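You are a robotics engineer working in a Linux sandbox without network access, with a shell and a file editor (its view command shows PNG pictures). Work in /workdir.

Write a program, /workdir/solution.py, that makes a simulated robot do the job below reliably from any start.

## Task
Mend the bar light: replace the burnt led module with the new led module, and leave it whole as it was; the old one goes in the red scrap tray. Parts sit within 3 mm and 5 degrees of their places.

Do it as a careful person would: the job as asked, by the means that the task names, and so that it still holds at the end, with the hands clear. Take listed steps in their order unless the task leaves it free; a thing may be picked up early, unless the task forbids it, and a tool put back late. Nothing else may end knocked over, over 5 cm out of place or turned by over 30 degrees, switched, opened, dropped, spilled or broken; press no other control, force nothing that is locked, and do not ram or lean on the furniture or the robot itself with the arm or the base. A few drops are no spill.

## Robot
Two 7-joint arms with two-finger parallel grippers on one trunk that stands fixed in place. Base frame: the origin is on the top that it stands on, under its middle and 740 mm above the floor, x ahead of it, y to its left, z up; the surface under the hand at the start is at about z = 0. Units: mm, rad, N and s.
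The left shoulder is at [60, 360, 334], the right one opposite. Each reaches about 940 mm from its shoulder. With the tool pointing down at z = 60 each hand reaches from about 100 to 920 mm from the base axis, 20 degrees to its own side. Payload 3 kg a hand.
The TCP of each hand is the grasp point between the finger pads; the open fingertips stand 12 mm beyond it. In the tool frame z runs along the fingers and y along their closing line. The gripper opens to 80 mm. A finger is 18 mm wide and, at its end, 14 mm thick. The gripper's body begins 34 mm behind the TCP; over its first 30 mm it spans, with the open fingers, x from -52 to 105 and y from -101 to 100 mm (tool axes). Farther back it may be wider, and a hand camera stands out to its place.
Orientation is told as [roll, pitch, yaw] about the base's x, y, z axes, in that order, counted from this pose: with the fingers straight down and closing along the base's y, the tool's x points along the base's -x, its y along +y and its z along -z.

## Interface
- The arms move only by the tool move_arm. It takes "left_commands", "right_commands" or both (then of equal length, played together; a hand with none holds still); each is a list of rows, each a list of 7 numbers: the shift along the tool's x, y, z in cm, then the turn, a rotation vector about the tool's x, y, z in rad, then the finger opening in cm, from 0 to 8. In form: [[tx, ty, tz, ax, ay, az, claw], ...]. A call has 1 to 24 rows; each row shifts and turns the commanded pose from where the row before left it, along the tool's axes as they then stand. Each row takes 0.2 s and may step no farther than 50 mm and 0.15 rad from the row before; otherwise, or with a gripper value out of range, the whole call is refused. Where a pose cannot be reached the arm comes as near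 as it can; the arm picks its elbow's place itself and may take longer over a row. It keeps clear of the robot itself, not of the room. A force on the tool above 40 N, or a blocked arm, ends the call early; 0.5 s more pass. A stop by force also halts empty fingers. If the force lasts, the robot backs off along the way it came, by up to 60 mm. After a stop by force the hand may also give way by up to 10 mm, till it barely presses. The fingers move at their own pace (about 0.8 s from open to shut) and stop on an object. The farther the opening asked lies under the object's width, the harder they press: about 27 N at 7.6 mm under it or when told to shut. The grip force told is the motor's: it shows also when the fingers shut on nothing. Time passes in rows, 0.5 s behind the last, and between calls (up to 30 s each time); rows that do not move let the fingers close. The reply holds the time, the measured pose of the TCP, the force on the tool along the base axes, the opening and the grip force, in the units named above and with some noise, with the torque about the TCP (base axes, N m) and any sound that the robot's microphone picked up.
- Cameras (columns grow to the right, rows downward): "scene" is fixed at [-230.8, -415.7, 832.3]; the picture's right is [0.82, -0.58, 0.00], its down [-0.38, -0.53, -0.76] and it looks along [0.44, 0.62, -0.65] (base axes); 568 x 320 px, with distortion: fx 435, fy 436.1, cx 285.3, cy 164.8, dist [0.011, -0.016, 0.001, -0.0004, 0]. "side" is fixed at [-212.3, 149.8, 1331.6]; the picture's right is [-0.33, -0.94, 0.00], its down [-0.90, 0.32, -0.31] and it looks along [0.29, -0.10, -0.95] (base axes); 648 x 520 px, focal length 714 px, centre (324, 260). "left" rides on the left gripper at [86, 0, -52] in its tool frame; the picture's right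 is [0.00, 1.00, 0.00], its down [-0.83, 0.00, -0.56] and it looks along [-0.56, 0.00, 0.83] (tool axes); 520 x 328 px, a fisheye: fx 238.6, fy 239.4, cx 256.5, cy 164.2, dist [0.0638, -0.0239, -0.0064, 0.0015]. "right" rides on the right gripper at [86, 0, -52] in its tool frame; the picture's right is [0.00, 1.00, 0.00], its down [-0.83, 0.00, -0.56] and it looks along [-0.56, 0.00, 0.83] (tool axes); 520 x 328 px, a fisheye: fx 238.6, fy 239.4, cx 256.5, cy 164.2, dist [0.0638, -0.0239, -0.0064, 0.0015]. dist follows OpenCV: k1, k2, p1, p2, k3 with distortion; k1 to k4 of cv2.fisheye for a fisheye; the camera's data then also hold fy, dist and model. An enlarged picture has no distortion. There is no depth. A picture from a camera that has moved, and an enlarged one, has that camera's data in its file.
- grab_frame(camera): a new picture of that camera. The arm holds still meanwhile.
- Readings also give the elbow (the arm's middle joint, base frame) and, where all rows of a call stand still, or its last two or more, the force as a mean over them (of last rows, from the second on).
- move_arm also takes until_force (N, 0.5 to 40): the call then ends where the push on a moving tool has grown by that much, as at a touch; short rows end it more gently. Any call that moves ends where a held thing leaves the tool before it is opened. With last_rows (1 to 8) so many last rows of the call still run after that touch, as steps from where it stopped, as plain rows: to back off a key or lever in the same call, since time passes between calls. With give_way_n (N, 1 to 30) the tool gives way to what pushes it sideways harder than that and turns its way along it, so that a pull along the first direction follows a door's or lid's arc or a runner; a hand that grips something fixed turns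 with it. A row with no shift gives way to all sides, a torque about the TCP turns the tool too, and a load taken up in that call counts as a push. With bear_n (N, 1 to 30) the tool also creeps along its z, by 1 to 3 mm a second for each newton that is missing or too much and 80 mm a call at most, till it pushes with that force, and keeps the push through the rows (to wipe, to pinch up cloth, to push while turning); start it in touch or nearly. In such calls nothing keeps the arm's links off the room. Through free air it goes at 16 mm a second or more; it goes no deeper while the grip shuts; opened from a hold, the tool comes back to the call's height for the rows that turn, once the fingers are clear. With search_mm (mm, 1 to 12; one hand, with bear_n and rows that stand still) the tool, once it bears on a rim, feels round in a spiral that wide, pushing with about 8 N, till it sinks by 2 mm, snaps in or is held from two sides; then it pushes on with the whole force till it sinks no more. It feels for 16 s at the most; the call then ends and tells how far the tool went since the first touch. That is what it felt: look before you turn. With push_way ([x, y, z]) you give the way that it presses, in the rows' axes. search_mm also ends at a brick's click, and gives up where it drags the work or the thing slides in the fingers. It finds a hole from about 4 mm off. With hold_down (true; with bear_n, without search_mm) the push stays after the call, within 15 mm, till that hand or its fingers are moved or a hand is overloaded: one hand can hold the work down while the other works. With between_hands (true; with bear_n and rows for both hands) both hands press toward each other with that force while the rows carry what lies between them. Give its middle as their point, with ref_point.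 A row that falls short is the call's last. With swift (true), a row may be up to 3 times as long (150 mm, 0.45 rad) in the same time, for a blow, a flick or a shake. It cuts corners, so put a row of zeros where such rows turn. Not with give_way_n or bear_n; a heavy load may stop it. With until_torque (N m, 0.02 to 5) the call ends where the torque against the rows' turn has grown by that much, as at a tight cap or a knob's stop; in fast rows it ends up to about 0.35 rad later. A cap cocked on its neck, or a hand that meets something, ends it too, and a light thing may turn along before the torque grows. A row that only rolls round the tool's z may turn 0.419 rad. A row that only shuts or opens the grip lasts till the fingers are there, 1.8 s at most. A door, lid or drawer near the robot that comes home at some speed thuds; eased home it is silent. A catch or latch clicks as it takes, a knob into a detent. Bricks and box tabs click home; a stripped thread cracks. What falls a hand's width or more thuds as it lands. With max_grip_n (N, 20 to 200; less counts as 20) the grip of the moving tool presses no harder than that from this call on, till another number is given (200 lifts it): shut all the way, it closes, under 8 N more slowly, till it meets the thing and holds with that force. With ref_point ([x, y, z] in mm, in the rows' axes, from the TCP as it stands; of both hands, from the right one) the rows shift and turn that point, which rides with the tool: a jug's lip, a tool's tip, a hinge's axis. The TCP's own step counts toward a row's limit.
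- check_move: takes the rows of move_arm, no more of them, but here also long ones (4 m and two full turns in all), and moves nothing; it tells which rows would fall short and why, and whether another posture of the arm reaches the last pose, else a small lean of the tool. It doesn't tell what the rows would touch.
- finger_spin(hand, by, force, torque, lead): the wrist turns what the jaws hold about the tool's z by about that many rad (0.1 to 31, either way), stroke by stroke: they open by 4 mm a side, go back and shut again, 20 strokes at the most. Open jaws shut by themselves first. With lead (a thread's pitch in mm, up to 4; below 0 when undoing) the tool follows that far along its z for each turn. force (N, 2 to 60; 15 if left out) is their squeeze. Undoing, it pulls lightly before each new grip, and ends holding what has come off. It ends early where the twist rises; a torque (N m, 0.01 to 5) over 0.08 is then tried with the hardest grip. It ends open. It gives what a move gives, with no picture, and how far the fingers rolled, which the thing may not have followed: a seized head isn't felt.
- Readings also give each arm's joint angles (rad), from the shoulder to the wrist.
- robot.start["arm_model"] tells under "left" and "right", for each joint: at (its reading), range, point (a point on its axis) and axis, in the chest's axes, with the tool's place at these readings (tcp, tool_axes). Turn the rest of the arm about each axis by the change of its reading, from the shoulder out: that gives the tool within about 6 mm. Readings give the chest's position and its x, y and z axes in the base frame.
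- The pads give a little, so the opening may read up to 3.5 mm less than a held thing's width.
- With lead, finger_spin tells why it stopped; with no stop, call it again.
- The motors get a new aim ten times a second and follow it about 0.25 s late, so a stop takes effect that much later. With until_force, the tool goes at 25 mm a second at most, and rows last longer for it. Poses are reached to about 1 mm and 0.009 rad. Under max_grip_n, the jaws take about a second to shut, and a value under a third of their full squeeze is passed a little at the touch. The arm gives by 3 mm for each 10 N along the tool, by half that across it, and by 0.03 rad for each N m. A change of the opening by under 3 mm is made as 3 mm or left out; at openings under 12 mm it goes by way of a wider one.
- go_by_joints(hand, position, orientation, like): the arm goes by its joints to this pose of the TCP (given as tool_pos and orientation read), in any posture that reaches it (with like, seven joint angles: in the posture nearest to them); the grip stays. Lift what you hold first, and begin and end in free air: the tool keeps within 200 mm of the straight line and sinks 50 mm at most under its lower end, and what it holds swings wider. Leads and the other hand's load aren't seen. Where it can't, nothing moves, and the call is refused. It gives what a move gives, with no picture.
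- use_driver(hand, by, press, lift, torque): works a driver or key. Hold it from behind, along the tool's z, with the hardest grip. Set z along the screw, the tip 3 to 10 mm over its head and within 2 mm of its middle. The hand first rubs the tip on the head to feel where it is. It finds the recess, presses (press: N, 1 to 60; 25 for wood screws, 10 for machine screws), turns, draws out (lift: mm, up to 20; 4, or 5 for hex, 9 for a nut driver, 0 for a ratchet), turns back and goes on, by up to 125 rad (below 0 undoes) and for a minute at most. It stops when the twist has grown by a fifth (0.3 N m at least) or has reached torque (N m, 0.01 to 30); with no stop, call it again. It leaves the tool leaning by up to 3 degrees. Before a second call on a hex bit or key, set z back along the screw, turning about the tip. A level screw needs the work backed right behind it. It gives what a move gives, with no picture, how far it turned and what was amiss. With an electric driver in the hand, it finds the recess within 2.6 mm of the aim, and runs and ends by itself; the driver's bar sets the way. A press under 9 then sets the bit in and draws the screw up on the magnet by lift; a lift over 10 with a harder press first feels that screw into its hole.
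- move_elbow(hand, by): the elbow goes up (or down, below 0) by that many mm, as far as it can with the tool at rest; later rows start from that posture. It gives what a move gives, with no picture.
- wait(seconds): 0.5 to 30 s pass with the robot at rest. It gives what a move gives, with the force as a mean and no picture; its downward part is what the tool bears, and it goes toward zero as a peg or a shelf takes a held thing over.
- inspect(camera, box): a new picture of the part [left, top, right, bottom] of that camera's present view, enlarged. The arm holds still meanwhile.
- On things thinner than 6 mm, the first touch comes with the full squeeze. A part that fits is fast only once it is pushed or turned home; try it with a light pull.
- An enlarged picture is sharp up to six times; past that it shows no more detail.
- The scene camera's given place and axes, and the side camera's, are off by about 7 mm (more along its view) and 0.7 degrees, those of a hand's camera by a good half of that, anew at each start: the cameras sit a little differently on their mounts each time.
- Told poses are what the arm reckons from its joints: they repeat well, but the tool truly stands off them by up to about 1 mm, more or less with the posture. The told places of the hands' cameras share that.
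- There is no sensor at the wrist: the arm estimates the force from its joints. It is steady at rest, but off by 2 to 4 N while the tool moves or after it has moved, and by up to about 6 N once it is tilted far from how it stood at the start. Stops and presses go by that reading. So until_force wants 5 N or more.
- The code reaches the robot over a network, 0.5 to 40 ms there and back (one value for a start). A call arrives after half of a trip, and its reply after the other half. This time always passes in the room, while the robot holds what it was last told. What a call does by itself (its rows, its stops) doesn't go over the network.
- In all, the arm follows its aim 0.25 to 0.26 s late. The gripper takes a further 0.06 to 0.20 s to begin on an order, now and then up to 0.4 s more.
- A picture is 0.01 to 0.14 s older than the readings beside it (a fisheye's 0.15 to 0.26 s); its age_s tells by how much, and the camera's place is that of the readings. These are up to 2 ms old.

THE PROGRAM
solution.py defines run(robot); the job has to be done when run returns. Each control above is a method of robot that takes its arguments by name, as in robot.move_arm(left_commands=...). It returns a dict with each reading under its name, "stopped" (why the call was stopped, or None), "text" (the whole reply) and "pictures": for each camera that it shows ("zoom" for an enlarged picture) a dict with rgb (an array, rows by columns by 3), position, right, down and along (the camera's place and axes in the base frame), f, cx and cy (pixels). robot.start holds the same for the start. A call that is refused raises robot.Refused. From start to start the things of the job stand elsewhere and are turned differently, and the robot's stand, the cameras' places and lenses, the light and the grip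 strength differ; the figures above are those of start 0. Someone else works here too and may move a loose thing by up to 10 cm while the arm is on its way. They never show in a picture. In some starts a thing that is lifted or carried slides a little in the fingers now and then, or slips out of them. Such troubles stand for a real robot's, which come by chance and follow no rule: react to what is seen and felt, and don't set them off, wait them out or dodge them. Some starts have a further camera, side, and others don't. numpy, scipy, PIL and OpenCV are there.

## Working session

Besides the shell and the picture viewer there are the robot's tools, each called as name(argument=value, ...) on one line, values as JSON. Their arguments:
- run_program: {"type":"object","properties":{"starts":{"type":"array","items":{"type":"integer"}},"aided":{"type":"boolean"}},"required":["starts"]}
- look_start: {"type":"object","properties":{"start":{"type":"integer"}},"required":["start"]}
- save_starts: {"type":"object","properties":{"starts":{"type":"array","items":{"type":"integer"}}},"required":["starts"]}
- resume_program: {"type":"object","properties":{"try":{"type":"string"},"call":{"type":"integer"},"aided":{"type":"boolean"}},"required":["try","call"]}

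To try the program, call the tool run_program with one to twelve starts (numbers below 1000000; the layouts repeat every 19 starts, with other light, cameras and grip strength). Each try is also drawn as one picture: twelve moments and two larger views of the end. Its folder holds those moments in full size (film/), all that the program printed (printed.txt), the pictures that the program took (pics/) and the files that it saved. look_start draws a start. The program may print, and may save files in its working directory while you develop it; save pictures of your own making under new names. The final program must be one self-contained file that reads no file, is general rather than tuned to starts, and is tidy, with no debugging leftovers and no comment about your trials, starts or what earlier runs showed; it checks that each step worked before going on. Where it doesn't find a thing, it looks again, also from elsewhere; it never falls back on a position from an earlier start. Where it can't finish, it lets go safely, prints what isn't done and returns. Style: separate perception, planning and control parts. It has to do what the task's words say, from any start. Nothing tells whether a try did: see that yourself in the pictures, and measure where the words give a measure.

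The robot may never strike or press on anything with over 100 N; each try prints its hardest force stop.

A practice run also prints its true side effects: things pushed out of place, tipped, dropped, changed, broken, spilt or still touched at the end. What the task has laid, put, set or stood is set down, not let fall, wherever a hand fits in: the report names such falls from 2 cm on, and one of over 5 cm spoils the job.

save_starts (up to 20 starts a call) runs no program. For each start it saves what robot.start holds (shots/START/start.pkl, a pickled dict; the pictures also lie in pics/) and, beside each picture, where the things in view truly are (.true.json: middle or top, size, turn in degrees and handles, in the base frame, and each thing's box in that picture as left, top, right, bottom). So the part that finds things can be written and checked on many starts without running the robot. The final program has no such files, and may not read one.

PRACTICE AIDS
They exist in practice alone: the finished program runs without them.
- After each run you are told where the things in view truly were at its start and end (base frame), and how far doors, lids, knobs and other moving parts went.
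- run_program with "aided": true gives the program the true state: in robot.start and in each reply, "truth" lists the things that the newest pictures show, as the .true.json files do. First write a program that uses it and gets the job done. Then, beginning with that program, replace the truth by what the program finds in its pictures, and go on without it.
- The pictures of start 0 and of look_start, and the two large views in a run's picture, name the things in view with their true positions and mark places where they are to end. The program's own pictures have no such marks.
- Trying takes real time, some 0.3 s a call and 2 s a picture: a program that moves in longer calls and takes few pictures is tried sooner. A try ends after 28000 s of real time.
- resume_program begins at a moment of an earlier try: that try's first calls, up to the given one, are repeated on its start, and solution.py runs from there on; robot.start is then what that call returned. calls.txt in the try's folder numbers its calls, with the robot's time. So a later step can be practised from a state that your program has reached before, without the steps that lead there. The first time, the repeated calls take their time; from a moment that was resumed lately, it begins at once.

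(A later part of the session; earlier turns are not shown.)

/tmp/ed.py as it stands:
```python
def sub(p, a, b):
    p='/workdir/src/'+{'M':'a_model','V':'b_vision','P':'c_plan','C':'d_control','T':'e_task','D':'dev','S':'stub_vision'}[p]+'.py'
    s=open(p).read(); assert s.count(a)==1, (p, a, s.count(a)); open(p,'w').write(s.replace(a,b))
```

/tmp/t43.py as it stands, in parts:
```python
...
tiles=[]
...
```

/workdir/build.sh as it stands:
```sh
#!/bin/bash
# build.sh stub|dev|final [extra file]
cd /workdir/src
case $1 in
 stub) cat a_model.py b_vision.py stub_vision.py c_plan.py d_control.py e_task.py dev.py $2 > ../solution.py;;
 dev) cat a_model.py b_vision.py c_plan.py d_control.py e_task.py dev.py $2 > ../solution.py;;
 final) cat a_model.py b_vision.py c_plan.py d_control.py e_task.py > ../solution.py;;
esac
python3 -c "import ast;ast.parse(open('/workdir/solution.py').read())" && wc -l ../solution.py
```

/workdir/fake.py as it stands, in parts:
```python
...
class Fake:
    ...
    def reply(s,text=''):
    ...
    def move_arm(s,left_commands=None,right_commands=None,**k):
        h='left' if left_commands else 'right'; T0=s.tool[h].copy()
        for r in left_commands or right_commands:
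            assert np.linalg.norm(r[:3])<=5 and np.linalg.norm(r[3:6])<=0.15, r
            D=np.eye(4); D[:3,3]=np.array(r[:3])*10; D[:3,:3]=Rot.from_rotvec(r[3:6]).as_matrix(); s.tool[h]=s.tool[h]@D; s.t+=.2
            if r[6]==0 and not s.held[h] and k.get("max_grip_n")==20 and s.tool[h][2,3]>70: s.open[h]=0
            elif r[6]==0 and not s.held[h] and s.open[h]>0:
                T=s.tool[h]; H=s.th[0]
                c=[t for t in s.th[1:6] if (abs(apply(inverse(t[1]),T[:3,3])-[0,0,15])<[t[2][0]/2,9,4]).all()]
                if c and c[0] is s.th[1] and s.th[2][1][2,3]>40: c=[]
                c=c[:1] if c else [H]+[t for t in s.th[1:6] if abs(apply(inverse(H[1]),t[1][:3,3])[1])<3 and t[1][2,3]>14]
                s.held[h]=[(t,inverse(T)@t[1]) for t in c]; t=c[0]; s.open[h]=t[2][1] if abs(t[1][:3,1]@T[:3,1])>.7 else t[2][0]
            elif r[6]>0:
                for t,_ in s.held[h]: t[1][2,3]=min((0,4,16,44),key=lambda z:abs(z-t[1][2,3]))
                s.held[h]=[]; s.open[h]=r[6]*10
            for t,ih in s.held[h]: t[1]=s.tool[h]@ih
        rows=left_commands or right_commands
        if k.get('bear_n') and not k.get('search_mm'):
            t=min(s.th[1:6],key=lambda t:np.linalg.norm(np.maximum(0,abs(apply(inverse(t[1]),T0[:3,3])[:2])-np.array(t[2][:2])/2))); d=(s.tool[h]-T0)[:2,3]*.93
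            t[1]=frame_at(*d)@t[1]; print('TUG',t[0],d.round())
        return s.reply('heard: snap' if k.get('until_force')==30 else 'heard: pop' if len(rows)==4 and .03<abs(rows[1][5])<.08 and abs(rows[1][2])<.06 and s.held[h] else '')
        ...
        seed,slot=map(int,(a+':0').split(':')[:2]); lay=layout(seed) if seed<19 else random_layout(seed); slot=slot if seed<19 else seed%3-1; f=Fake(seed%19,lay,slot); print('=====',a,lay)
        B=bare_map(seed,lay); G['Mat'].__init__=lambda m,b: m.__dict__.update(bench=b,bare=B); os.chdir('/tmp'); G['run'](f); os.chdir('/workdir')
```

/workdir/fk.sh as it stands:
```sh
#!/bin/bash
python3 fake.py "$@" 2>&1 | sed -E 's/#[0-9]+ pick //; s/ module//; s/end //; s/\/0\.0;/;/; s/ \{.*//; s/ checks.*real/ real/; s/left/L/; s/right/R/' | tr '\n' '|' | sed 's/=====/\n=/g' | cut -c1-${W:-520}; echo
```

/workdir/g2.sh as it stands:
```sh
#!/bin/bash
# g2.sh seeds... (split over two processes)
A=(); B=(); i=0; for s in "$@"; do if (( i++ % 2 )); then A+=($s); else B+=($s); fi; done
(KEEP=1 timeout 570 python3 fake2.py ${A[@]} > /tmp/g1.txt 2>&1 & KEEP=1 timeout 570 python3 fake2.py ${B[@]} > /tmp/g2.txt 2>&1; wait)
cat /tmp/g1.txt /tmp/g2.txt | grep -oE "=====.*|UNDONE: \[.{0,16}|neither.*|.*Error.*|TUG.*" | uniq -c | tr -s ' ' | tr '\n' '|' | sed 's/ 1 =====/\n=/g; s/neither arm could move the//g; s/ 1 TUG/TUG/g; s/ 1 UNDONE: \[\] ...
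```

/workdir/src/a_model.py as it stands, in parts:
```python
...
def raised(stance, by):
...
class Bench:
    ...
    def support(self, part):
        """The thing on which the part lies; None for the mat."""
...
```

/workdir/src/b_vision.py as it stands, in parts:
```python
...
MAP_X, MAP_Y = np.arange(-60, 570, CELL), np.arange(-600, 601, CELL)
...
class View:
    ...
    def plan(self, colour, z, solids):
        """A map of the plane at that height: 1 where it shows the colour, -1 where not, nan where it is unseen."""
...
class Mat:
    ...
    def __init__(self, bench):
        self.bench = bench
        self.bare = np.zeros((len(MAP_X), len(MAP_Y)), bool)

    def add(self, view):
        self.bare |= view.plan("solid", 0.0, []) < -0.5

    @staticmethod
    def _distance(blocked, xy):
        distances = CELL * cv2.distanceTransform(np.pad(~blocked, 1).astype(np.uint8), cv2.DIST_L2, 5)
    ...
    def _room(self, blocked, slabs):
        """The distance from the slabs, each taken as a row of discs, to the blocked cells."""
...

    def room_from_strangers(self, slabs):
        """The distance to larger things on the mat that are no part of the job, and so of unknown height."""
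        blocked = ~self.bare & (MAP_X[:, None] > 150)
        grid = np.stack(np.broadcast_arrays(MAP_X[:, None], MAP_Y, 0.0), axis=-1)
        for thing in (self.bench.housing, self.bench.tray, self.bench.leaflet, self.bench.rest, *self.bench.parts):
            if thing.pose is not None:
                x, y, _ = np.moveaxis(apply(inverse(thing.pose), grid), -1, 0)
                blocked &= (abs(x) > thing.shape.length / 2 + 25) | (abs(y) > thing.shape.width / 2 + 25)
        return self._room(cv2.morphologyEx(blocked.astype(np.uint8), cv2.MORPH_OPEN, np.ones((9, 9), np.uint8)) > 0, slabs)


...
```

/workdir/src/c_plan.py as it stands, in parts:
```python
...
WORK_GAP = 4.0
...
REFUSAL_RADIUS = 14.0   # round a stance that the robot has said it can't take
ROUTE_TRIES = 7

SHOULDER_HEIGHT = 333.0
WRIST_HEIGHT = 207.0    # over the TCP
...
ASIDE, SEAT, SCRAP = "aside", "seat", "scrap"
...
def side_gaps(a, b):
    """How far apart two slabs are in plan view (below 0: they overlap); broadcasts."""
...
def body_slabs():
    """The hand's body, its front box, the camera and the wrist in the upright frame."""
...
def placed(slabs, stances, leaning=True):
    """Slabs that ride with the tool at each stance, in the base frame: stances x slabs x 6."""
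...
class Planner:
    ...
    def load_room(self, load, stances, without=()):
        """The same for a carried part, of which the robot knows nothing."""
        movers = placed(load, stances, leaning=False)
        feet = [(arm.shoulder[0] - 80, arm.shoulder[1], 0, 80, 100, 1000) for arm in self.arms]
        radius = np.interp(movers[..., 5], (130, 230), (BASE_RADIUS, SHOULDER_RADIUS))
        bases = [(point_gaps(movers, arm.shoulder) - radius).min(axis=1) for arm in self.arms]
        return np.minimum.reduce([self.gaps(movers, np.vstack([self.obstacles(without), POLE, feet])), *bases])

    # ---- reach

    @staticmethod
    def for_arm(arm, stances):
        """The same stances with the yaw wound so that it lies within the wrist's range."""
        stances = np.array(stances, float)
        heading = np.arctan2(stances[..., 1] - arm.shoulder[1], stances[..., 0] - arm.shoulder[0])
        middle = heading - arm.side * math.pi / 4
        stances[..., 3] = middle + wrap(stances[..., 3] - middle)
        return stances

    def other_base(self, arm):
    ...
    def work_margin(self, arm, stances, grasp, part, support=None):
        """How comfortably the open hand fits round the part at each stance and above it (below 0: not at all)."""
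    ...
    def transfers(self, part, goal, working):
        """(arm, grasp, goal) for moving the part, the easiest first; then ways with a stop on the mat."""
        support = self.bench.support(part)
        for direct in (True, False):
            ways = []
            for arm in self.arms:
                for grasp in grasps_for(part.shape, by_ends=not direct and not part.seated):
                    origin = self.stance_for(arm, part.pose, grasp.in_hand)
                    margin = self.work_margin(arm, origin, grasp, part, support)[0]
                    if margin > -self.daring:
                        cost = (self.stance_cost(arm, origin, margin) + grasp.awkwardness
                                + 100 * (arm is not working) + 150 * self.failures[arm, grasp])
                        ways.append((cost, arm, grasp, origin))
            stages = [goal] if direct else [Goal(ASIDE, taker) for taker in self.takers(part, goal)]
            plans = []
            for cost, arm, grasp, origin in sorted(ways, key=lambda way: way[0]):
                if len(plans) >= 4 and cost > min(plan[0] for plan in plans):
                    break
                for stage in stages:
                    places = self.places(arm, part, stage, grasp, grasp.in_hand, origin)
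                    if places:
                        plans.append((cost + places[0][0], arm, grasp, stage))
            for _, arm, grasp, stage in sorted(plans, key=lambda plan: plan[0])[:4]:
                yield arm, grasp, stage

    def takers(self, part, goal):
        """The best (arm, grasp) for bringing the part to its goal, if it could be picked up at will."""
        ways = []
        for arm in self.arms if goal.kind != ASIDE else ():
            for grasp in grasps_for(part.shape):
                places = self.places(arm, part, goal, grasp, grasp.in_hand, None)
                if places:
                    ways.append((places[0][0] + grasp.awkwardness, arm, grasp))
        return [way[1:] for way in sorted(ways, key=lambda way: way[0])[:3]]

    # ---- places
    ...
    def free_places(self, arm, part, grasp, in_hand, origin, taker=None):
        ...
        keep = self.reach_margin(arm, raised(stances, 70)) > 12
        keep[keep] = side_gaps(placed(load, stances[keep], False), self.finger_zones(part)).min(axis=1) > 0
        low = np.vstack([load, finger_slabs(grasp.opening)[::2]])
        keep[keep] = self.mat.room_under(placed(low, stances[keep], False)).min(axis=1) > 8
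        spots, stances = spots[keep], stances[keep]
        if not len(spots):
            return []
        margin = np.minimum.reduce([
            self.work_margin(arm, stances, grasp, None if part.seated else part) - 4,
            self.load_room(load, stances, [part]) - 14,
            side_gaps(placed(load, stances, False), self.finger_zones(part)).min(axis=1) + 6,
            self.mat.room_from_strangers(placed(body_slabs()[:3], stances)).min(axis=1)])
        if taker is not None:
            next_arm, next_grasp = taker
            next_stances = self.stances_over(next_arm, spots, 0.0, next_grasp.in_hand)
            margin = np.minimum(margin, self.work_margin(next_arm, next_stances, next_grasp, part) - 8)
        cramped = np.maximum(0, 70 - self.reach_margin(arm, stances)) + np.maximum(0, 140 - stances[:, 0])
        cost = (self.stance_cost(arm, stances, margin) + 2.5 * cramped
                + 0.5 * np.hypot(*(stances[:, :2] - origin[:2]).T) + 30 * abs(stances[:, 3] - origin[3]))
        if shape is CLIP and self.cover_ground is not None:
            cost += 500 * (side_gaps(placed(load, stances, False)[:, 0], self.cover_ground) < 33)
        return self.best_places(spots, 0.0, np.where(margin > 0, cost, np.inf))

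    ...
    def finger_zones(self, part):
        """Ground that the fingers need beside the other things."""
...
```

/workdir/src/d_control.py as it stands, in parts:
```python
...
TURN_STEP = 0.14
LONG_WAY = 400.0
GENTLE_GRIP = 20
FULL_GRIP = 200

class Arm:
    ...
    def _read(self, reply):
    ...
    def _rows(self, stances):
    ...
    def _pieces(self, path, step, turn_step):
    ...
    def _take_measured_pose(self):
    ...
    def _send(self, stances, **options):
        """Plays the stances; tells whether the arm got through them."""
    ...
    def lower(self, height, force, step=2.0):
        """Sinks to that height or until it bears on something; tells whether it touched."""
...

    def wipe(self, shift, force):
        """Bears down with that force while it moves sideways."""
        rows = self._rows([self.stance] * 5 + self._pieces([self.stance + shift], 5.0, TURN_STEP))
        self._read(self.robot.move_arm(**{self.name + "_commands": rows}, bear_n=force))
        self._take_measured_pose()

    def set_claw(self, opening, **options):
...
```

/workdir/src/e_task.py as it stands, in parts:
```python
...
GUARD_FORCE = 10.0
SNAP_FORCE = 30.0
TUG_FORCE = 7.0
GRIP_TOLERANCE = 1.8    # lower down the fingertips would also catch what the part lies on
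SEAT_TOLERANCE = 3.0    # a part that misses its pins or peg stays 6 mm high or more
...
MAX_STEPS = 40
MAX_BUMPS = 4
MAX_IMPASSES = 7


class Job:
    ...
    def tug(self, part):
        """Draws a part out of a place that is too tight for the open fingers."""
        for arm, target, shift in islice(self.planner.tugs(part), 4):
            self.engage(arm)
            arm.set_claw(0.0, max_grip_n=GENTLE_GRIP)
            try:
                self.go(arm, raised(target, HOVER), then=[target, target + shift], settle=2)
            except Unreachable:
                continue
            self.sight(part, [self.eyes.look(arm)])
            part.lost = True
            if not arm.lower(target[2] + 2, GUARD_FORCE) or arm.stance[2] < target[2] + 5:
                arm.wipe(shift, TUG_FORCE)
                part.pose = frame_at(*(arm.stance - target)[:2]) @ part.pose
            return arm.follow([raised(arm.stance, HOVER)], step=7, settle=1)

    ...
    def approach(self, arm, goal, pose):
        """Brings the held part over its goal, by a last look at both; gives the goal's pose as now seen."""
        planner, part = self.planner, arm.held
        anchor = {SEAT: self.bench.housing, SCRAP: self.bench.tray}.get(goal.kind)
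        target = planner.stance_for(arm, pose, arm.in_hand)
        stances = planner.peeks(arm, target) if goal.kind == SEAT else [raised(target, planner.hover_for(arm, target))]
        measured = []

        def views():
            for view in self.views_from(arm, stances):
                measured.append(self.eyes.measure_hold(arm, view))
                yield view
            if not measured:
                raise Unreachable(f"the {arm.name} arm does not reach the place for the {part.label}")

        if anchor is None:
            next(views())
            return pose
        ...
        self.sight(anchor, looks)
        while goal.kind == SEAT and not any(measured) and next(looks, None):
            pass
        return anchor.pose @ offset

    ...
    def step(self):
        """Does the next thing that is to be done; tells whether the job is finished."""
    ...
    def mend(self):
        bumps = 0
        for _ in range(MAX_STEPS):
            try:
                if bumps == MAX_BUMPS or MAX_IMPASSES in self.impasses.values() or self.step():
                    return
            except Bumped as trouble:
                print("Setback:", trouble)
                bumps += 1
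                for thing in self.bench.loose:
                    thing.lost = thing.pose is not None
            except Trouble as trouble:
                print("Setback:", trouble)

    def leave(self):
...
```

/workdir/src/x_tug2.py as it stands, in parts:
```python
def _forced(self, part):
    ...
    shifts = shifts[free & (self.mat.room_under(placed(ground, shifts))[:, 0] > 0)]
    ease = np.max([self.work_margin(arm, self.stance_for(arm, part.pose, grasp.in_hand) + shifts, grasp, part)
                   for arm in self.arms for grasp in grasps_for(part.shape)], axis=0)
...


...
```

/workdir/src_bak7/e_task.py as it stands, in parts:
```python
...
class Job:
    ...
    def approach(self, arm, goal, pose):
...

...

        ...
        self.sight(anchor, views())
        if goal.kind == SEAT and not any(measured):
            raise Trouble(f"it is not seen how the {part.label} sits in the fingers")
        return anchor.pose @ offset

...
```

```bash
cd /workdir && cp -r src src_bak8 && cat > /tmp/p.py <<'EOF'
exec(open('/tmp/ed.py').read())
sub('V','''        self.bare = np.zeros((len(MAP_X), len(MAP_Y)), bool)

    def add(self, view):
        self.bare |= view.plan("solid", 0.0, []) < -0.5
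''','''        self.bare = np.zeros((len(MAP_X), len(MAP_Y)), bool)
        self.strangers = None       # worked out when it is needed

    def add(self, view):
        self.bare |= view.plan("solid", 0.0, []) < -0.5
        self.strangers = None
''')
sub('V','''    def room_from_strangers(self, slabs):
        """The distance to larger things on the mat that are no part of the job, and so of unknown height."""
        blocked =''','''    def room_from_strangers(self, slabs):
        if self.strangers is None:
            self.strangers = self._find_strangers()
        return self._room(self.strangers, slabs)

    def _find_strangers(self):
        """The cells under larger things that are no part of the job, and so of unknown height."""
        blocked =''')
sub('V','''        return self._room(cv2.morphologyEx(blocked.astype(np.uint8), cv2.MORPH_OPEN, np.ones((9, 9), np.uint8)) > 0, slabs)
''','''        return cv2.morphologyEx(blocked.astype(np.uint8), cv2.MORPH_OPEN, np.ones((9, 9), np.uint8)) > 0
''')
sub('P','''    @staticmethod
    def stance_cost(''','''    def mat_margin(self, arm, stances, grasp, part):
        """The same down on the mat, where the hand's body must also keep off things of unknown height."""
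        return np.minimum(self.work_margin(arm, stances, grasp, part),
                          self.mat.room_from_strangers(placed(body_slabs()[:3], stances)).min(axis=1) + WORK_GAP)

    @staticmethod
    def stance_cost(''')
sub('P','''        support = self.bench.support(part)
        for direct in (True, False):''','''        support = self.bench.support(part)
        wary = support is None and self.urgency < LAST_RESORT
        for direct in (True, False):''')
sub('P','''                    margin = self.work_margin(arm, origin, grasp, part, support)[0]
                    if margin > -self.daring:''','''                    margin = (self.mat_margin(arm, origin, grasp, part) if wary
                              else self.work_margin(arm, origin, grasp, part, support))[0]
                    if margin > -self.daring:''')
sub('P','''            self.work_margin(arm, stances, grasp, None if part.seated else part) - 4,
            self.load_room(load, stances, [part]) - 14,
            side_gaps(placed(load, stances, False), self.finger_zones(part)).min(axis=1) + 6,
            self.mat.room_from_strangers(placed(body_slabs()[:3], stances)).min(axis=1)])''','''            self.mat_margin(arm, stances, grasp, None if part.seated else part) - 4,
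            self.load_room(load, stances, [part]) - 14,
            side_gaps(placed(load, stances, False), self.finger_zones(part)).min(axis=1) + 6])''')
sub('P','''np.minimum(margin, self.work_margin(next_arm, next_stances, next_grasp, part) - 8)''','''np.minimum(margin, self.mat_margin(next_arm, next_stances, next_grasp, part) - 8)''')
sub('P','''        ease = np.max([self.work_margin(arm, self.stance_for''','''        ease = np.max([self.mat_margin(arm, self.stance_for''')
sub('P','''ROUTE_TRIES = 7
''','''ROUTE_TRIES = 7
LAST_RESORT = 4         # the urgency from which the hand takes a thing of unknown height to be low
''')
sub('C','''    def wipe(self, shift, force):
        """Bears down with that force while it moves sideways."""
        rows = self._rows([self.stance] * 5 + self._pieces([self.stance + shift], 5.0, TURN_STEP))
        self._read(self.robot.move_arm(**{self.name + "_commands": rows}, bear_n=force))
        self._take_measured_pose()
''','''    def wipe(self, shift, force):
        """Bears on what it touches and moves sideways, unless that force holds it back."""
        self._send([raised(self.stance, -WIPE_DEPTH)] * 2)
        self._send(self._pieces([self.stance + shift], 5.0, TURN_STEP), until_force=force)
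''')
sub('C','''GENTLE_GRIP = 20
''','''WIPE_DEPTH = 2.5        # the arm gives by so much under about 7 N
GENTLE_GRIP = 20
''')
sub('T','''TUG_FORCE = 7.0
''','''TUG_FORCE = 15.0
''')
sub('T','''            if not arm.lower(target[2] + 2, GUARD_FORCE) or arm.stance[2] < target[2] + 5:
''','''            if arm.lower(target[2] - 6, GUARD_FORCE) and arm.stance[2] < target[2] + 5:
''')
sub('T','''MAX_IMPASSES = 7
''','''MAX_SETBACKS = 10       # in a row
''')
sub('T','''        bumps = 0
        for _ in range(MAX_STEPS):
            try:
                if bumps == MAX_BUMPS or MAX_IMPASSES in self.impasses.values() or self.step():
                    return
            except Bumped as trouble:
                print("Setback:", trouble)
                bumps += 1
                for thing in self.bench.loose:
                    thing.lost = thing.pose is not None
            except Trouble as trouble:
                print("Setback:", trouble)
''','''        bumps = setbacks = 0
        for _ in range(MAX_STEPS):
            try:
                if bumps == MAX_BUMPS or setbacks == MAX_SETBACKS or self.step():
                    return
                setbacks = 0
            except Trouble as trouble:
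                print("Setback:", trouble)
                setbacks += 1
                if isinstance(trouble, Bumped):
                    bumps += 1
                    for thing in self.bench.loose:
                        thing.lost = thing.pose is not None
''')
EOF
python3 /tmp/p.py && sed -i 's/update(bench=b,bare=B)/update(bench=b,bare=B,strangers=None)/' fake.py fake2.py && (W=300 ./fk.sh 0 2 4 6 8 10 12 14 16 18 > /tmp/f1.txt & W=300 ./fk.sh 1 3 5 7 9 11 13 15 17 > /tmp/f2.txt; wait; cat /tmp/f1.txt /tmp/f2.txt | sed 's/ clip g0//g')
```

```text
= 0|L/0.0; aside|R/0.0; aside|R cover g-18/3.1; aside|slot 0|L burnt g0/0.0; scrap|R new g0/3.1; seat|R cover g-18/3.1; seat|L/0.0; seat|R/0.0; seat|UNDONE: []|calls 242 real 6 cpu 7|
= 2|L/0.0; aside|R/0.0; aside|R cover g-18/3.1; aside|slot 0|L burnt g0/0.0; scrap|R new g0/3.1; seat|R cover g-18/3.1; seat|L/0.0; seat|R/0.0; seat|UNDONE: []|calls 264 real 8 cpu 14|
= 4|L/0.0; aside|R/0.0; aside|R cover g-18/3.1; aside|slot 0|L burnt g0/0.0; scrap|R new g0/3.1; seat|R cover g-18/3.1; seat|R/3.1; seat|R/0.0; seat|UNDONE: []|calls 231 real 6 cpu 20|
= 6|R/0.0; aside|R/0.0; aside|R cover g-18/0.0/-0.15; aside|slot 0|R burnt g0/3.1; scrap|R new g0/3.1; seat|R cover g-18/0.0/-0.15; seat|R/0.0; seat|R/0.0; seat|UNDONE: []|calls 237 real 13 cpu 33|
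= 8|R/3.1; aside|R/0.0; aside|R cover g-18/3.1; aside|slot 0|L burnt g0/0.0; scrap|L new g0/0.0; seat|R cover g-18/3.1; seat|R/3.1; seat|R/0.0; seat|UNDONE: []|calls 241 real 6 cpu 39|
= 10|L/0.0; aside|R/0.0; aside|R cover g-18/3.1; aside|slot 0|L burnt g0/0.0; scrap|R new g-20/3.1/-0.12; seat|R cover g-18/3.1; seat|L/0.0; seat|R/0.0; seat|UNDONE: []|calls 243 real 7 cpu 46|
= 12|L/0.0; aside|R/0.0; aside|R cover g-18/3.1; aside|slot 0|R burnt g0/3.1; aside*|L burnt g0/3.1; scrap|R new g0/3.1; seat|R cover g-18/3.1; seat|R/3.1; seat|R/0.0; seat|UNDONE: []|calls 252 real 10 cpu 56|
= 14|L/0.0; aside|R/0.0; aside|R cover g-18/3.1; aside|slot 0|L burnt g0/0.0; scrap|R new g0/1.6; aside*|R new g0/3.1; seat|R cover g-18/3.1; seat|L/0.0; seat|R/0.0; seat|UNDONE: []|calls 262 real 22 cpu 78|
= 16|L/0.0; aside|R/0.0/-0.2; aside|R cover g-18/3.1; aside|slot 0|L burnt g-20/3.1/-0.12; scrap|R new g0/3.1/-0.12; seat|R cover g-18/3.1; seat|L/0.0; seat|R/0.0/-0.2; seat|UNDONE: []|calls 247 real 9 cpu 86|
= 18|L/0.0; aside|R/0.0; aside|R cover g-18/3.1; aside|slot 0|L burnt g0/0.0; scrap|R new g-12/3.1/-0.12; seat|R cover g-18/3.1; seat|L/0.0; seat|R/0.0; seat|UNDONE: []|calls 241 real 6 cpu 91|


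= 1|L/0.0; aside|R/0.0; aside|L cover g-18/0.0; aside|slot 0|L burnt g-12/0.0; scrap|R new g0/3.1/-0.12; aside*|L new g0/3.1; seat|L cover g-18/0.0; seat|L/0.0; seat|R/0.0; seat|UNDONE: []|calls 267 real 12 cpu 13|
= 3|L/0.0/-0.12; aside|L/3.1; aside|L cover g-18/0.0; aside|slot 0|L burnt g0/0.0; scrap|R new g12/3.1; seat|L cover g-18/0.0; seat|L/0.0/-0.12; seat|L/3.1; seat|UNDONE: []|calls 239 real 6 cpu 18|
= 5|L/0.0; aside|L/3.1; aside|R cover g-18/3.1; aside|slot 0|L burnt g0/0.0; scrap|R new g0/3.1; seat|R cover g-18/3.1; seat|L/0.0; seat|L/3.1; seat|UNDONE: []|calls 239 real 6 cpu 24|
= 7|L/0.0; aside|L/3.1; aside|L cover g-18/0.0; aside|slot 0|L burnt g-12/0.0; scrap|R new g12/3.1; seat|L cover g-18/0.0; seat|L/0.0; seat|L/3.1; seat|UNDONE: []|calls 228 real 6 cpu 30|
= 9|R/3.1; aside|R/0.0/-0.2; aside|R cover g-18/3.1; aside|slot 0|R burnt g0/3.1; aside*|L burnt g0/0.0; scrap|R new g0/3.1; seat|R cover g-18/3.1; seat|R/3.1; seat|R/0.0/-0.2; seat|UNDONE: []|calls 261 real 10 cpu 40|
= 11|L/0.0; aside|L/0.0; aside|R cover g-18/3.1; aside|slot 0|L burnt g-12/0.0; scrap|L new g0/0.0; seat|R cover g-18/3.1; seat|L/0.0; seat|L/0.0; seat|UNDONE: []|calls 237 real 7 cpu 47|
= 13|L/0.0; aside|R/0.0; aside|R cover g-18/3.1; aside|slot 0|L burnt g0/0.0; scrap|R new g0/1.6; aside*|R new g0/3.1; seat|R cover g-18/3.1; seat|L/0.0; seat|R/0.0; seat|UNDONE: []|calls 265 real 17 cpu 64|
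= 15|R/3.1; aside|R/0.0/-0.12; aside|R cover g-18/3.1; aside|slot 0|R burnt g0/3.1; aside*|L burnt g0/3.1; scrap|R new g0/1.6; aside*|R new g0/3.1; seat|R cover g-18/3.1; seat|R/3.1; seat|R/0.0/-0.12; seat|UNDONE: []|calls 284 real 23 cpu 87|
= 17|L/0.0; aside|L/3.1; aside|L cover g-18/0.0; aside|slot 0|L burnt g0/0.0; scrap|R new g0/1.6; aside*|R new g0/3.1; seat|L cover g-18/0.0; seat|L/0.0; seat|L/3.1; seat|UNDONE: []|calls 248 real 8 cpu 95|
```

```bash
cd /workdir && time ./g2.sh 109 $(seq 124 160)
```

```text
= 124| 1  end clip| 1 UNDONE: ['the end clip is|
= 126| 1  end clip|OK|
= 128| 9  cover| 1 UNDONE: ['the cover is no|
= 130| 3  cover|OK|
= 132| 1  end clip|OK|
= 134|OK|
= 136| 7  end clip| 1 UNDONE: ['the end clip is|
= 138| 8  cover| 1 UNDONE: ['the cover is no|
= 140| 5  end clip| 1 UNDONE: ['the end clip is|
= 142| 8  cover| 1 UNDONE: ['the cover is no|
= 144|OK|
= 146| 10  new module| 1 UNDONE: ['the new module |
= 148| 9  new module| 1 UNDONE: ['the new module |
= 150| 1  end clip|OK|
= 152| 9  end clip| 1 UNDONE: ['the end clip is|
= 154| 9  cover| 1 UNDONE: ['the cover is no|
= 156| 9  end clip| 1 UNDONE: ['the end clip is|
= 158| 9  cover| 1 UNDONE: ['the cover is no|
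= 160| 1  cover|OK|
= 109| 9  end clip| 1 UNDONE: ['the end clip is|
= 125| 8  end clip| 1 UNDONE: ['the end clip is|
= 127| 9  cover| 1 UNDONE: ['the cover is no|
= 129| 4  cover| 1  end clip|OK|
= 131| 9  end clip| 1 UNDONE: ['the end clip is|
= 133| 1  end clip|OK|
= 135|OK|
= 137| 1  end clip|OK|
= 139| 9  cover| 1 UNDONE: ['the cover is no|
= 141| 1  cover|OK|
= 143| 2  cover|OK|
= 145|OK|
= 147| 2  end clip|OK|
= 149| 3  cover| 10  end clip| 1 UNDONE: ['the end clip is|
= 151|OK|
= 153|OK|
= 155|OK|
= 157| 8  cover| 1 UNDONE: ['the cover is no|
= 159| 9  end clip| 1 UNDONE: ['the end clip is|
105
real	4m48.870s
user	8m46.505s
sys	0m25.452s
```

```bash
cd /workdir && python3 - <<'EOF'
s=open('fake.py').read()
s=s.replace("""        if k.get('bear_n') and not k.get('search_mm'):
""","""        if k.get('until_force')==10 and s.open[h]==0 and not s.held[h]:
            s.tool[h][2,3]+=6; return dict(s.reply(),stopped='touch')
        if k.get('until_force')==15:
""")
s=s.replace("""if r[6]==0 and not s.held[h] and k.get("max_grip_n")==20""","""if r[6]==0 and not s.held[h] and k.get("max_grip_n")==20""")
open('fake.py','w').write(s)
EOF
time ./g2.sh 109 124 125 127 128 131 136 138 139 140 142 146 148 149 152 154 156 157 158 159
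```

```text
= 124| 1  end clip| 1 UNDONE: ['the end clip is|
= 127| 1  cover|TUG glare frame [37. -0.]| 1  cover| 1  end clip|TUG end clip [-52. 30.]| 1  end clip|OK|
= 131| 1  end clip|TUG end clip [-36. 10.]| 1  end clip|OK|
= 138| 1  cover|TUG glare frame [-59. 59.]| 1  cover| 5  end clip| 1 UNDONE: ['the end clip is|
= 140|TUG end clip [-58. -16.]| 1  end clip|OK|
= 146| 10  new module| 1 UNDONE: ['the new module |
= 149| 1  cover|TUG glare frame [-59. -59.]| 1  cover| 1  end clip|TUG end clip [-58. -16.]| 2  end clip|OK|
= 154| 1  cover|TUG glare frame [-58. -16.]| 1  cover|OK|
= 157| 1  cover|TUG glare frame [-43. 43.]| 1  cover|OK|
= 159| 1  end clip|TUG end clip [-43. -43.]| 1  end clip|OK|
= 109| 9  end clip| 1 UNDONE: ['the end clip is|
= 125| 1  end clip|TUG end clip [-59. 59.]| 1  end clip|OK|
= 128| 1  cover|TUG glare frame [-58. -16.]| 1  cover| 1  end clip|TUG end clip [22. 81.]| 1  end clip|OK|
= 136| 1  end clip|TUG end clip [84. 0.]| 1  end clip|OK|
= 139| 9  cover| 1 UNDONE: ['the cover is no|
= 142|TUG glare frame [-30. 52.]| 1  cover| 1  end clip|TUG end clip [-52. -30.]| 2  end clip|OK|
= 148| 1  new module|TUG led module [-43. -43.]| 1  new module|OK|
= 152| 1  end clip|TUG end clip [-16. 58.]| 1  end clip|OK|
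= 156| 1  end clip|TUG end clip [ 0. -84.]| 1  end clip|OK|
= 158| 1  cover|TUG glare frame [ -5. -18.]| 8  cover| 1 UNDONE: ['the cover is no|
60
real	4m10.423s
user	5m28.422s
sys	0m17.877s
```

```bash
cd /workdir && python3 /tmp/t43.py /tmp/g1.txt /tmp/g2.txt; cat /tmp/g1.txt /tmp/g2.txt | awk '/=====/{p=($2==124||$2==138)} p' | tail -n +1 | grep -vE "aside|hunt" | cut -c1-150 | uniq -c | head -60; cat /tmp/t46.py
```

```text
      1 ===== 124
      1 slot 0
      1 #114 pick left burnt module g0/0.0/0.0; scrap
      1 #139 pick right new module g-20/3.1/-0.12; seat
      1 #165 pick right cover g-18/3.1/0.0; MOVED cover [249. 287.] -102
      1 Setback: the cover was not where it had been
      1 #169 pick right cover g-18/3.1/0.0; seat
      1 #189 pick left end clip g0/0.0/0.0; MOVED end clip [ 243. -136.] -98
      1 Setback: the end clip was not where it had been
      1 Setback: neither arm could move the end clip
      1 Setback: the bar light was not where it had been
      7 Setback: the fingers did not get hold of the cover
      1 UNDONE: ['the end clip is not fitted', 'the end clip is not fitted']
      1 calls 320 checks 65 failed 0 pics 0 t 276.4 real 7 cpu 7
      1 ===== 138
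      1 slot -1
      1 #115 pick left burnt module g0/0.0/0.0; scrap
      1 #139 pick right new module g0/3.1/0.0; seat
      1 #165 pick right cover g-18/3.1/0.0; MOVED cover [237.  95.] -42
      1 Setback: the cover was not where it had been
      1 Setback: neither arm could move the cover
      1 TUG glare frame [-59.  59.]
      1 Setback: neither arm could move the cover
      1 #199 pick right cover g-18/3.1/0.0; seat
      1 #220 pick left end clip g0/0.0/0.0; MOVED end clip [ 382. -252.] -14
      1 Setback: the end clip was not where it had been
      5 Setback: neither arm could move the end clip
      2 Setback: the bar light was not where it had been
      1 #325 pick left end clip g0/3.1/0.0; MOVED end clip [106. -58.] -163
      1 Setback: the end clip was not where it had been
      1 Setback: the bar light was not where it had been
      1 UNDONE: ['the end clip is not fitted', 'the end clip is not fitted']
      1 calls 356 checks 75 failed 0 pics 0 t 355.2 real 10 cpu 39
import sys,os
args=sys.argv[1:]; sys.argv=sys.argv[:1]
exec(open('/workdir/fake.py').read().split("if __name__")[0])
globals().update(G)
class A: pass
for a in args:
    seed=int(a); th=pickle.load(open(f'/tmp/end{a}.pkl','rb')); b=Bench(); m=Mat(b); m.bare=bare_map(seed%19,layout(seed%19))
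    b.housing.pose=th[0][1]; b.tray.pose=th[6][1]; b.leaflet.pose=th[7][1]
    b.burnt.seat=b.spare.seat=module_seat(seed%3-1)
    for part,t in ((b.cover,th[1]),(b.clips[0],th[2]),(b.clips[1],th[3]),(b.burnt,th[4]),(b.spare,th[5])):
        part.pose=t[1]; part.seated=t[1][2,3]>14
    arms=[]
    for n,side in (("right",-1),("left",1)):
        x=A(); x.name=n; x.side=side; x.shoulder=np.array([60,360*side],float); x.held=None; arms.append(x)
    P=Planner(b,m,arms); part=next(p for p in (b.spare,b.cover,*b.clips) if not p.seated); print('==',a,part.label,part.pose[:2,3].round(),round(yaw_of(part.pose),2))
    for arm in arms:
        rows=[]
        for g in grasps_for(part.shape,True):
            o=P.stance_for(arm,part.pose,g.in_hand); rows.append((round(P.work_margin(arm,o,g,part)[0]),round(P.reach_margin(arm,o)[0]),g.shift,round(g.turn,1),g.lean))
        print('  ',arm.name,sorted(rows)[::-1][:3])
    print('   takers',[(x.name,g.shift,round(g.turn,1),g.lean) for x,g in P.takers(part,Goal(SEAT))], 'transfers',[(x.name,round(g.turn,1),s.kind) for x,g,s in P.transfers(part,Goal(SEAT),None)])Traceback (most recent call last):
  File "/tmp/t43.py", line 16, in <module>
    last=re.findall(r"MOVED (.*)",blk)[-1]
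         ~~~~~~~~~~~~~~~~~~~~~~~~~~~~~^^^^
IndexError: list index out of range
```

View /workdir/v/a.png

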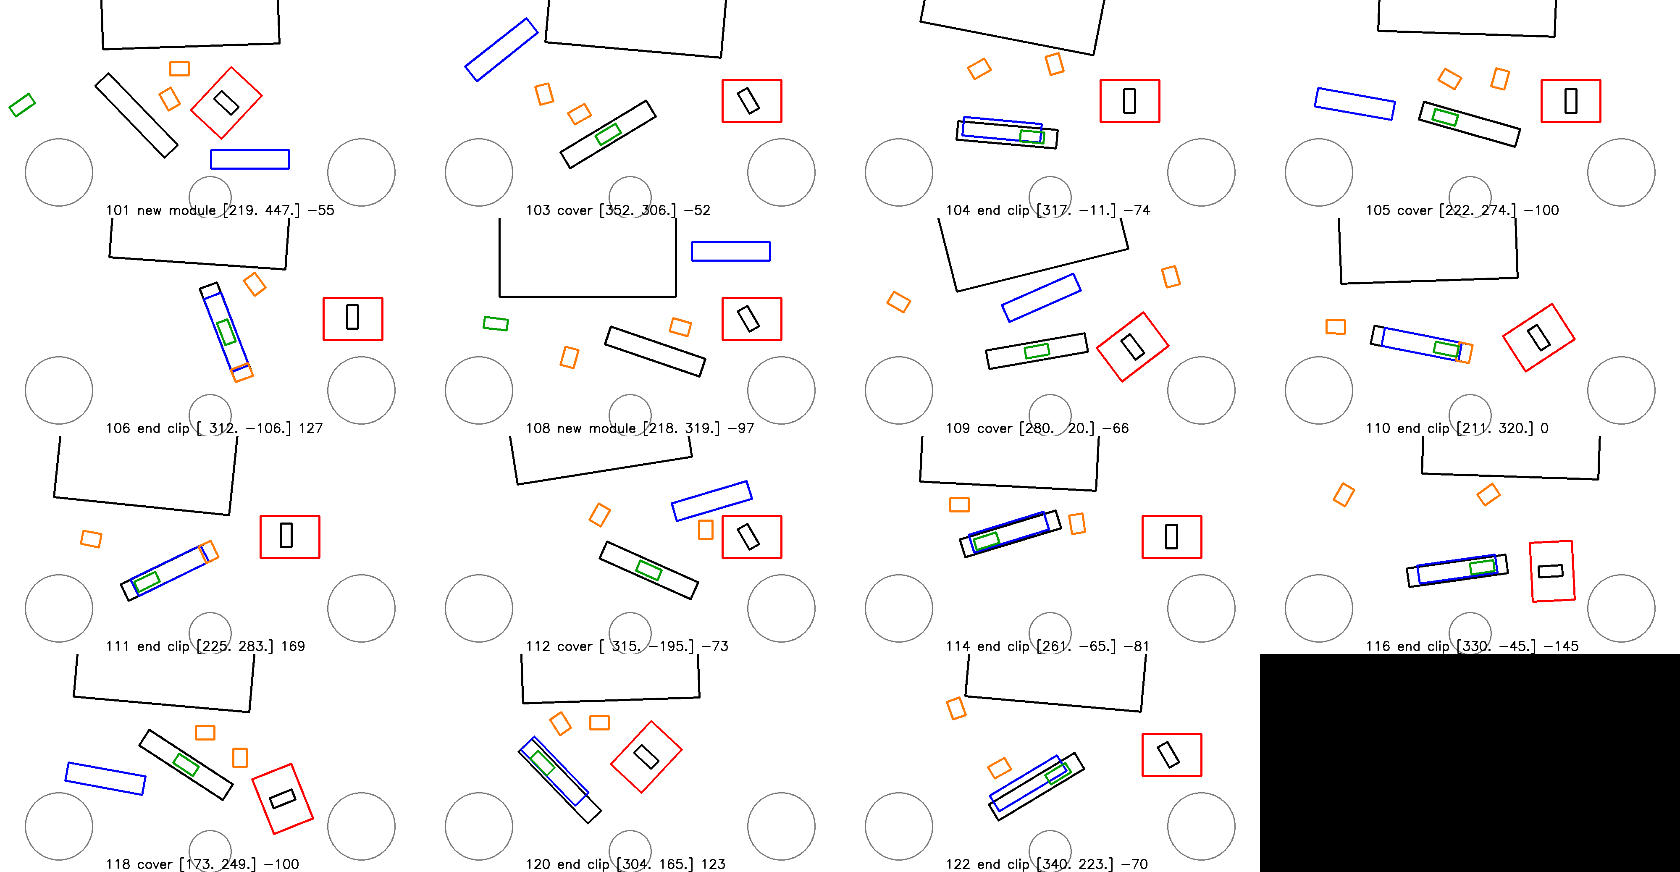

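```bash
cd /workdir && cat /tmp/g1.txt /tmp/g2.txt | awk '/=====/{p=($2==146||$2==109||$2==139||$2==158)} p' | grep -vE "hunt" | cut -c1-150 | uniq -c | head -70; python3 /tmp/t46.py 146 109 139 158
```

```text
      1 ===== 146
      1 #46 pick left end clip g0/0.0/0.0; aside
      1 #67 pick right end clip g0/0.0/0.0; aside
      1 #92 pick right cover g-18/3.1/0.0; aside
      1 slot 1
      1 #115 pick left burnt module g0/0.0/0.0; scrap
     10 Setback: neither arm could move the new module
      1 UNDONE: ['the new module is not fitted', 'the cover is not fitted', 'the end clip is not fitted', 'the end clip is not fitted']
      1 calls 253 checks 60 failed 0 pics 0 t 264.8 real 16 cpu 60
      1 ===== 109
      1 #45 pick left end clip g0/0.0/0.0; aside
      1 #66 pick right end clip g0/0.0/0.0; aside
      1 #92 pick right cover g-18/3.1/0.0; aside
      1 slot 0
      1 #114 pick left burnt module g0/0.0/0.0; scrap
      1 #138 pick right new module g0/1.6/0.0; aside*
      1 #163 pick right new module g0/3.1/0.0; MOVED new module [275.  84.] 8
      1 Setback: the new module was not where it had been
      1 #167 pick left new module g0/0.0/0.0; seat
      1 #191 pick right cover g-18/3.1/0.0; MOVED cover [ 277. -107.] -85
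      1 Setback: the cover was not where it had been
      1 #200 pick right cover g-18/3.1/0.0; seat
      1 #220 pick left end clip g0/0.0/0.0; MOVED end clip [ 281. -323.] -80
      1 Setback: the end clip was not where it had been
      1 #229 pick left end clip g0/0.0/0.0; seat
      1 #250 pick right end clip g0/0.0/0.0; MOVED end clip [317. 305.] -36
      1 Setback: the end clip was not where it had been
      9 Setback: neither arm could move the end clip
      1 UNDONE: ['the end clip is not fitted']
      1 calls 398 checks 79 failed 0 pics 0 t 457.2 real 51 cpu 51
      1 ===== 139
      1 #62 pick right end clip g0/0.0/0.0; aside
      1 #83 pick right end clip g0/0.0/0.0; aside
      1 #103 pick right cover g-18/0.0/-0.15; aside
      1 slot 0
      1 #126 pick right burnt module g0/3.1/0.0; scrap
      1 #147 pick right new module g0/3.1/0.0; seat
      1 #167 pick right cover g-18/0.0/-0.15; MOVED cover [  60. -160.] -93
      1 Setback: the cover was not where it had been
      9 Setback: neither arm could move the cover
      1 UNDONE: ['the cover is not fitted', 'the end clip is not fitted', 'the end clip is not fitted']
      1 calls 286 checks 60 failed 0 pics 0 t 301.8 real 42 cpu 133
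      1 ===== 158
      1 #62 pick right end clip g0/0.0/0.0; aside
      1 #83 pick right end clip g0/0.0/0.0; aside
      1 #103 pick right cover g-18/0.0/-0.15; aside
      1 slot 1
      1 #126 pick right burnt module g0/3.1/0.0; scrap
      1 #147 pick right new module g0/3.1/0.0; seat
      1 #167 pick right cover g-18/0.0/-0.15; MOVED cover [  81. -160.] -74
      1 Setback: the cover was not where it had been
      1 Setback: neither arm could move the cover
      1 TUG glare frame [ -5. -18.]
      8 Setback: neither arm could move the cover
      1 UNDONE: ['the cover is not fitted', 'the end clip is not fitted', 'the end clip is not fitted']
      1 calls 297 checks 62 failed 0 pics 0 t 313.2 real 38 cpu 249
== 146 new module [214. 252.] -1.43
   right [(11, 11, 8, 1.6, 0.0), (9, 10, 0, 1.6, 0.0), (3, 8, -8, 1.6, 0.0)]
   left [(-35, -24, -20, 3.1, -0.3), (-41, -26, -12, 3.1, -0.3), (-46, -26, -8, -1.6, -0.3)]
   takers [('left', 0, 0.0, 0.0), ('left', 0, 0.0, -0.12), ('left', -12, 0.0, 0.0)] transfers []
== 109 end clip [317. 305.] -0.63
   right [(-12, 0, 0, 0.0, -0.3), (-19, 3, 0, 0.0, -0.2), (-24, 5, 0, 0.0, -0.12)]
   left [(-33, -5, 8, 1.6, 0.0), (-33, -5, -8, -1.6, 0.0), (-33, -8, 0, 0.0, 0.0)]
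   takers [('right', 0, 0.0, 0.0), ('right', 0, 0.0, -0.12), ('right', 0, 0.0, -0.2)] transfers []
== 139 cover [  60. -160.] -1.61
   right [(-21, -2, -38, 0.0, -0.15), (-30, -11, -28, 0.0, -0.15), (-40, -19, -18, 0.0, -0.15)]
   left [(18, 18, -18, 0.0, 0.0), (18, 18, -18, 0.0, -0.15), (18, 18, -28, 0.0, 0.0)]
   takers [('right', -18, 3.1, 0.0), ('right', -18, 0.0, 0.0), ('right', -28, 3.1, 0.0)] transfers [('left', 0.0, 'aside'), ('left', 0.0, 'aside'), ('left', 0.0, 'aside'), ('left', 0.0, 'aside')]
== 158 cover [  76. -178.] -1.3
   right [(-40, -19, -38, 0.0, -0.15), (-48, -27, -28, 0.0, -0.15), (-57, -34, -18, 0.0, -0.15)]
   left [(17, 17, -18, 0.0, 0.0), (9, 9, -18, 0.0, -0.15), (7, 7, -28, 0.0, 0.0)]
   takers [('right', -18, 3.1, 0.0), ('right', -18, 0.0, 0.0), ('right', -28, 3.1, 0.0)] transfers [('left', 0.0, 'aside'), ('left', 0.0, 'aside'), ('left', 0.0, 'aside'), ('left', 0.0, 'aside')]
```

```bash
cd /workdir && sed -i 's/last=re.findall(r"MOVED (.\*)",blk)\[-1\]/last=(["-"]+re.findall(r"MOVED (.*)",blk))[-1]/' /tmp/t43.py && python3 /tmp/t43.py /tmp/g1.txt /tmp/g2.txt; for r in runs/0[23]*_start*/printed.txt; do s=$(echo $r | sed -E 's/.*start([0-9]+).*/\1/'); d=$(dirname $r); python3 - "$d" $s <<'EOF'
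import sys,re,math
try: t=open(sys.argv[1]+'/log.txt').read()
except: sys.exit()
m=re.search(r"bar light \[([^\]]*)\] (\S+).*?burnt led \[([^\]]*)\]",t)
if m:
    h=eval(m[1]); b=eval(m[3]); a=math.radians(float(m[2]))
    print(int(sys.argv[2])%19, round(((b[0]-h[0])*math.cos(a)+(b[1]-h[1])*math.sin(a))/60))
EOF
done | sort -n | uniq -c | tr -s ' ' | tr '\n' '|'
```

```text
 4 0 0| 4 1 0| 2 2 0| 3 3 0| 3 4 0| 4 5 0| 4 6 0| 3 7 0| 4 8 0| 3 9 0| 2 10 0| 4 11 0| 2 12 0| 2 13 0| 2 14 0| 2 15 0| 2 16 0| 2 17 0| 2 18 0|
```

View /workdir/v/a.png

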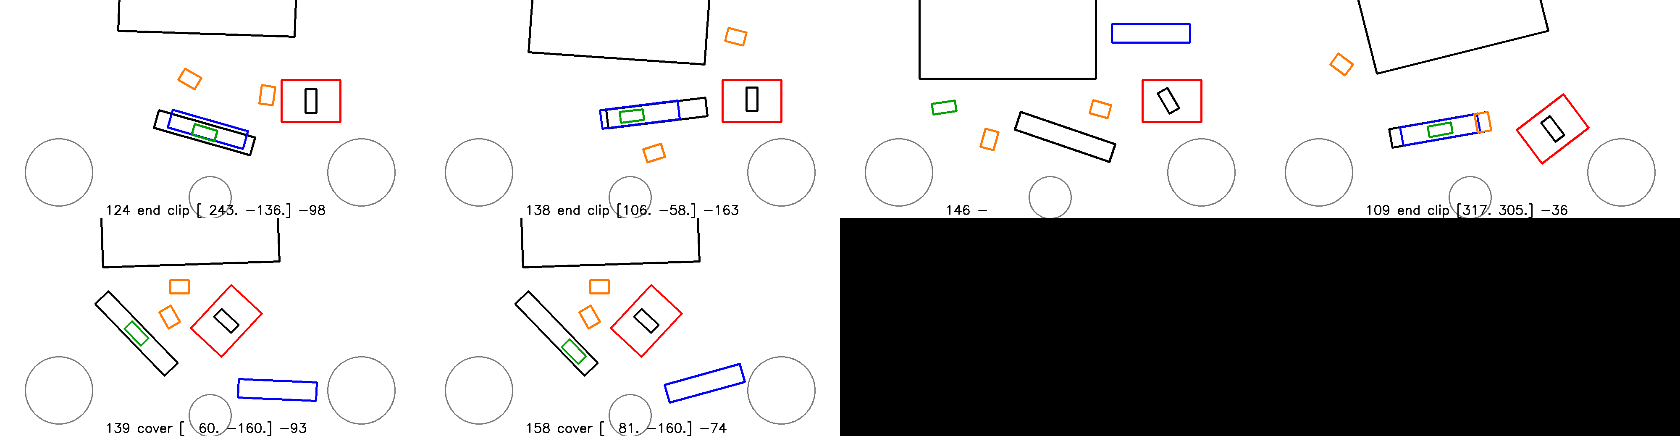

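```bash
cd /workdir && cat > /tmp/p.py <<'EOF'
exec(open('/tmp/ed.py').read())
sub('P','''        return [way[1:] for way in sorted(ways, key=lambda way: way[0])[:3]]
''','''        return [way[1:] for way in sorted(ways, key=lambda way: way[0])[:3 + 4 * min(3, self.urgency)]]
''')
sub('T','''        while goal.kind == SEAT and not any(measured) and next(looks, None):
            pass
''','''        if goal.kind == SEAT and not any(measured):
            any(measured[-1] for _ in looks)
''') if False else None
EOF
python3 /tmp/p.py; time ./g2.sh 146 139 158 109
```

```text
= 139| 1  cover| 1 UNDONE: ['the cover is no|
= 109| 9  end clip| 1 UNDONE: ['the end clip is|
= 146| 1  new module| 1  end clip|TUG end clip [-60. -0.]| 1  end clip|OK|
= 158| 1  cover| 1  end clip|OK|
12
real	6m11.103s
user	6m36.318s
sys	0m5.002s
```

```bash
cd /workdir && cat /tmp/g1.txt /tmp/g2.txt | awk '/=====/{p=($2==139)} p' | grep -vE "hunt" | cut -c1-150 | uniq -c | tail -22; grep calls /tmp/g1.txt /tmp/g2.txt
```

```text
      1 Once more: the left arm does not reach the place for the cover
      1 aside
      1 Once more: the left arm does not reach the place for the cover
      1 aside
      1 Once more: the left arm does not reach the place for the cover
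      1 aside
      1 Once more: the left arm does not reach the place for the cover
      1 aside
      1 Once more: the left arm does not reach the place for the cover
      1 Setback: there is no place to put the cover down
      1 aside
      1 Once more: the left arm does not reach the place for the cover
      1 aside
      1 Once more: the left arm does not reach the place for the cover
      1 aside
      1 Once more: the left arm does not reach the place for the cover
      1 aside
      1 Once more: the left arm does not reach the place for the cover
      1 aside
      1 Once more: the left arm does not reach the place for the cover
      1 UNDONE: ['the cover is not fitted', 'the end clip is not fitted', 'the end clip is not fitted']
      1 calls 210 checks 40 failed 0 pics 0 t 211.0 real 299 cpu 299
/tmp/g1.txt:calls 210 checks 40 failed 0 pics 0 t 211.0 real 299 cpu 299
/tmp/g1.txt:calls 398 checks 79 failed 0 pics 0 t 457.2 real 71 cpu 369
/tmp/g2.txt:calls 323 checks 64 failed 0 pics 0 t 318.4 real 13 cpu 13
/tmp/g2.txt:calls 301 checks 57 failed 0 pics 0 t 292.8 real 19 cpu 32
```

```bash
cd /workdir && cat > /tmp/p.py <<'EOF'
exec(open('/tmp/ed.py').read())
sub('T','''        while goal.kind == SEAT and not any(measured) and next(looks, None):
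            pass
''','''        if goal.kind == SEAT and not any(measured):
            for _ in looks:     # one of the views that are left may still show how the part is held
                if measured[-1]:
                    break
''')
EOF
python3 /tmp/p.py; ./build.sh final; python3 - <<'EOF'
import ast,re,collections
src=open('/workdir/solution.py').read(); t=ast.parse(src)
words=collections.Counter(re.findall(r"[A-Za-z_][A-Za-z_0-9]*",src))
names=set()
for n in ast.walk(t):
    if isinstance(n,(ast.FunctionDef,ast.ClassDef)): names.add(n.name)
    if isinstance(n,ast.Name) and isinstance(n.ctx,ast.Store): names.add(n.id)
    if isinstance(n,ast.Attribute) and isinstance(n.ctx,ast.Store): names.add(n.attr)
    if isinstance(n,ast.alias): names.add((n.asname or n.name).split('.')[-1])
    if isinstance(n,ast.arg): names.add(n.arg)
print([n for n in names if words[n]<2])
# unused args / locals
for f in ast.walk(t):
    if isinstance(f,ast.FunctionDef):
        loads={n.id for n in ast.walk(f) if isinstance(n,ast.Name) and isinstance(n.ctx,ast.Load)}
        st={n.id for n in ast.walk(f) if isinstance(n,ast.Name) and isinstance(n.ctx,ast.Store)}|{a.arg for a in f.args.args}
        u=st-loads-{'_','self'}
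        if u: print(f.name,u)
print('long lines',[(i+1,len(l)) for i,l in enumerate(src.splitlines()) if len(l)>125])
print(re.findall(r".*(?:trial|start \d|earlier|debug|TODO|truth|open\().*",src))
EOF
```

```text
2186 ../solution.py
['DIFFUSER_RISE']
long lines [(355, 127), (496, 126), (577, 126), (578, 136), (1407, 131), (2077, 128)]
[]
```

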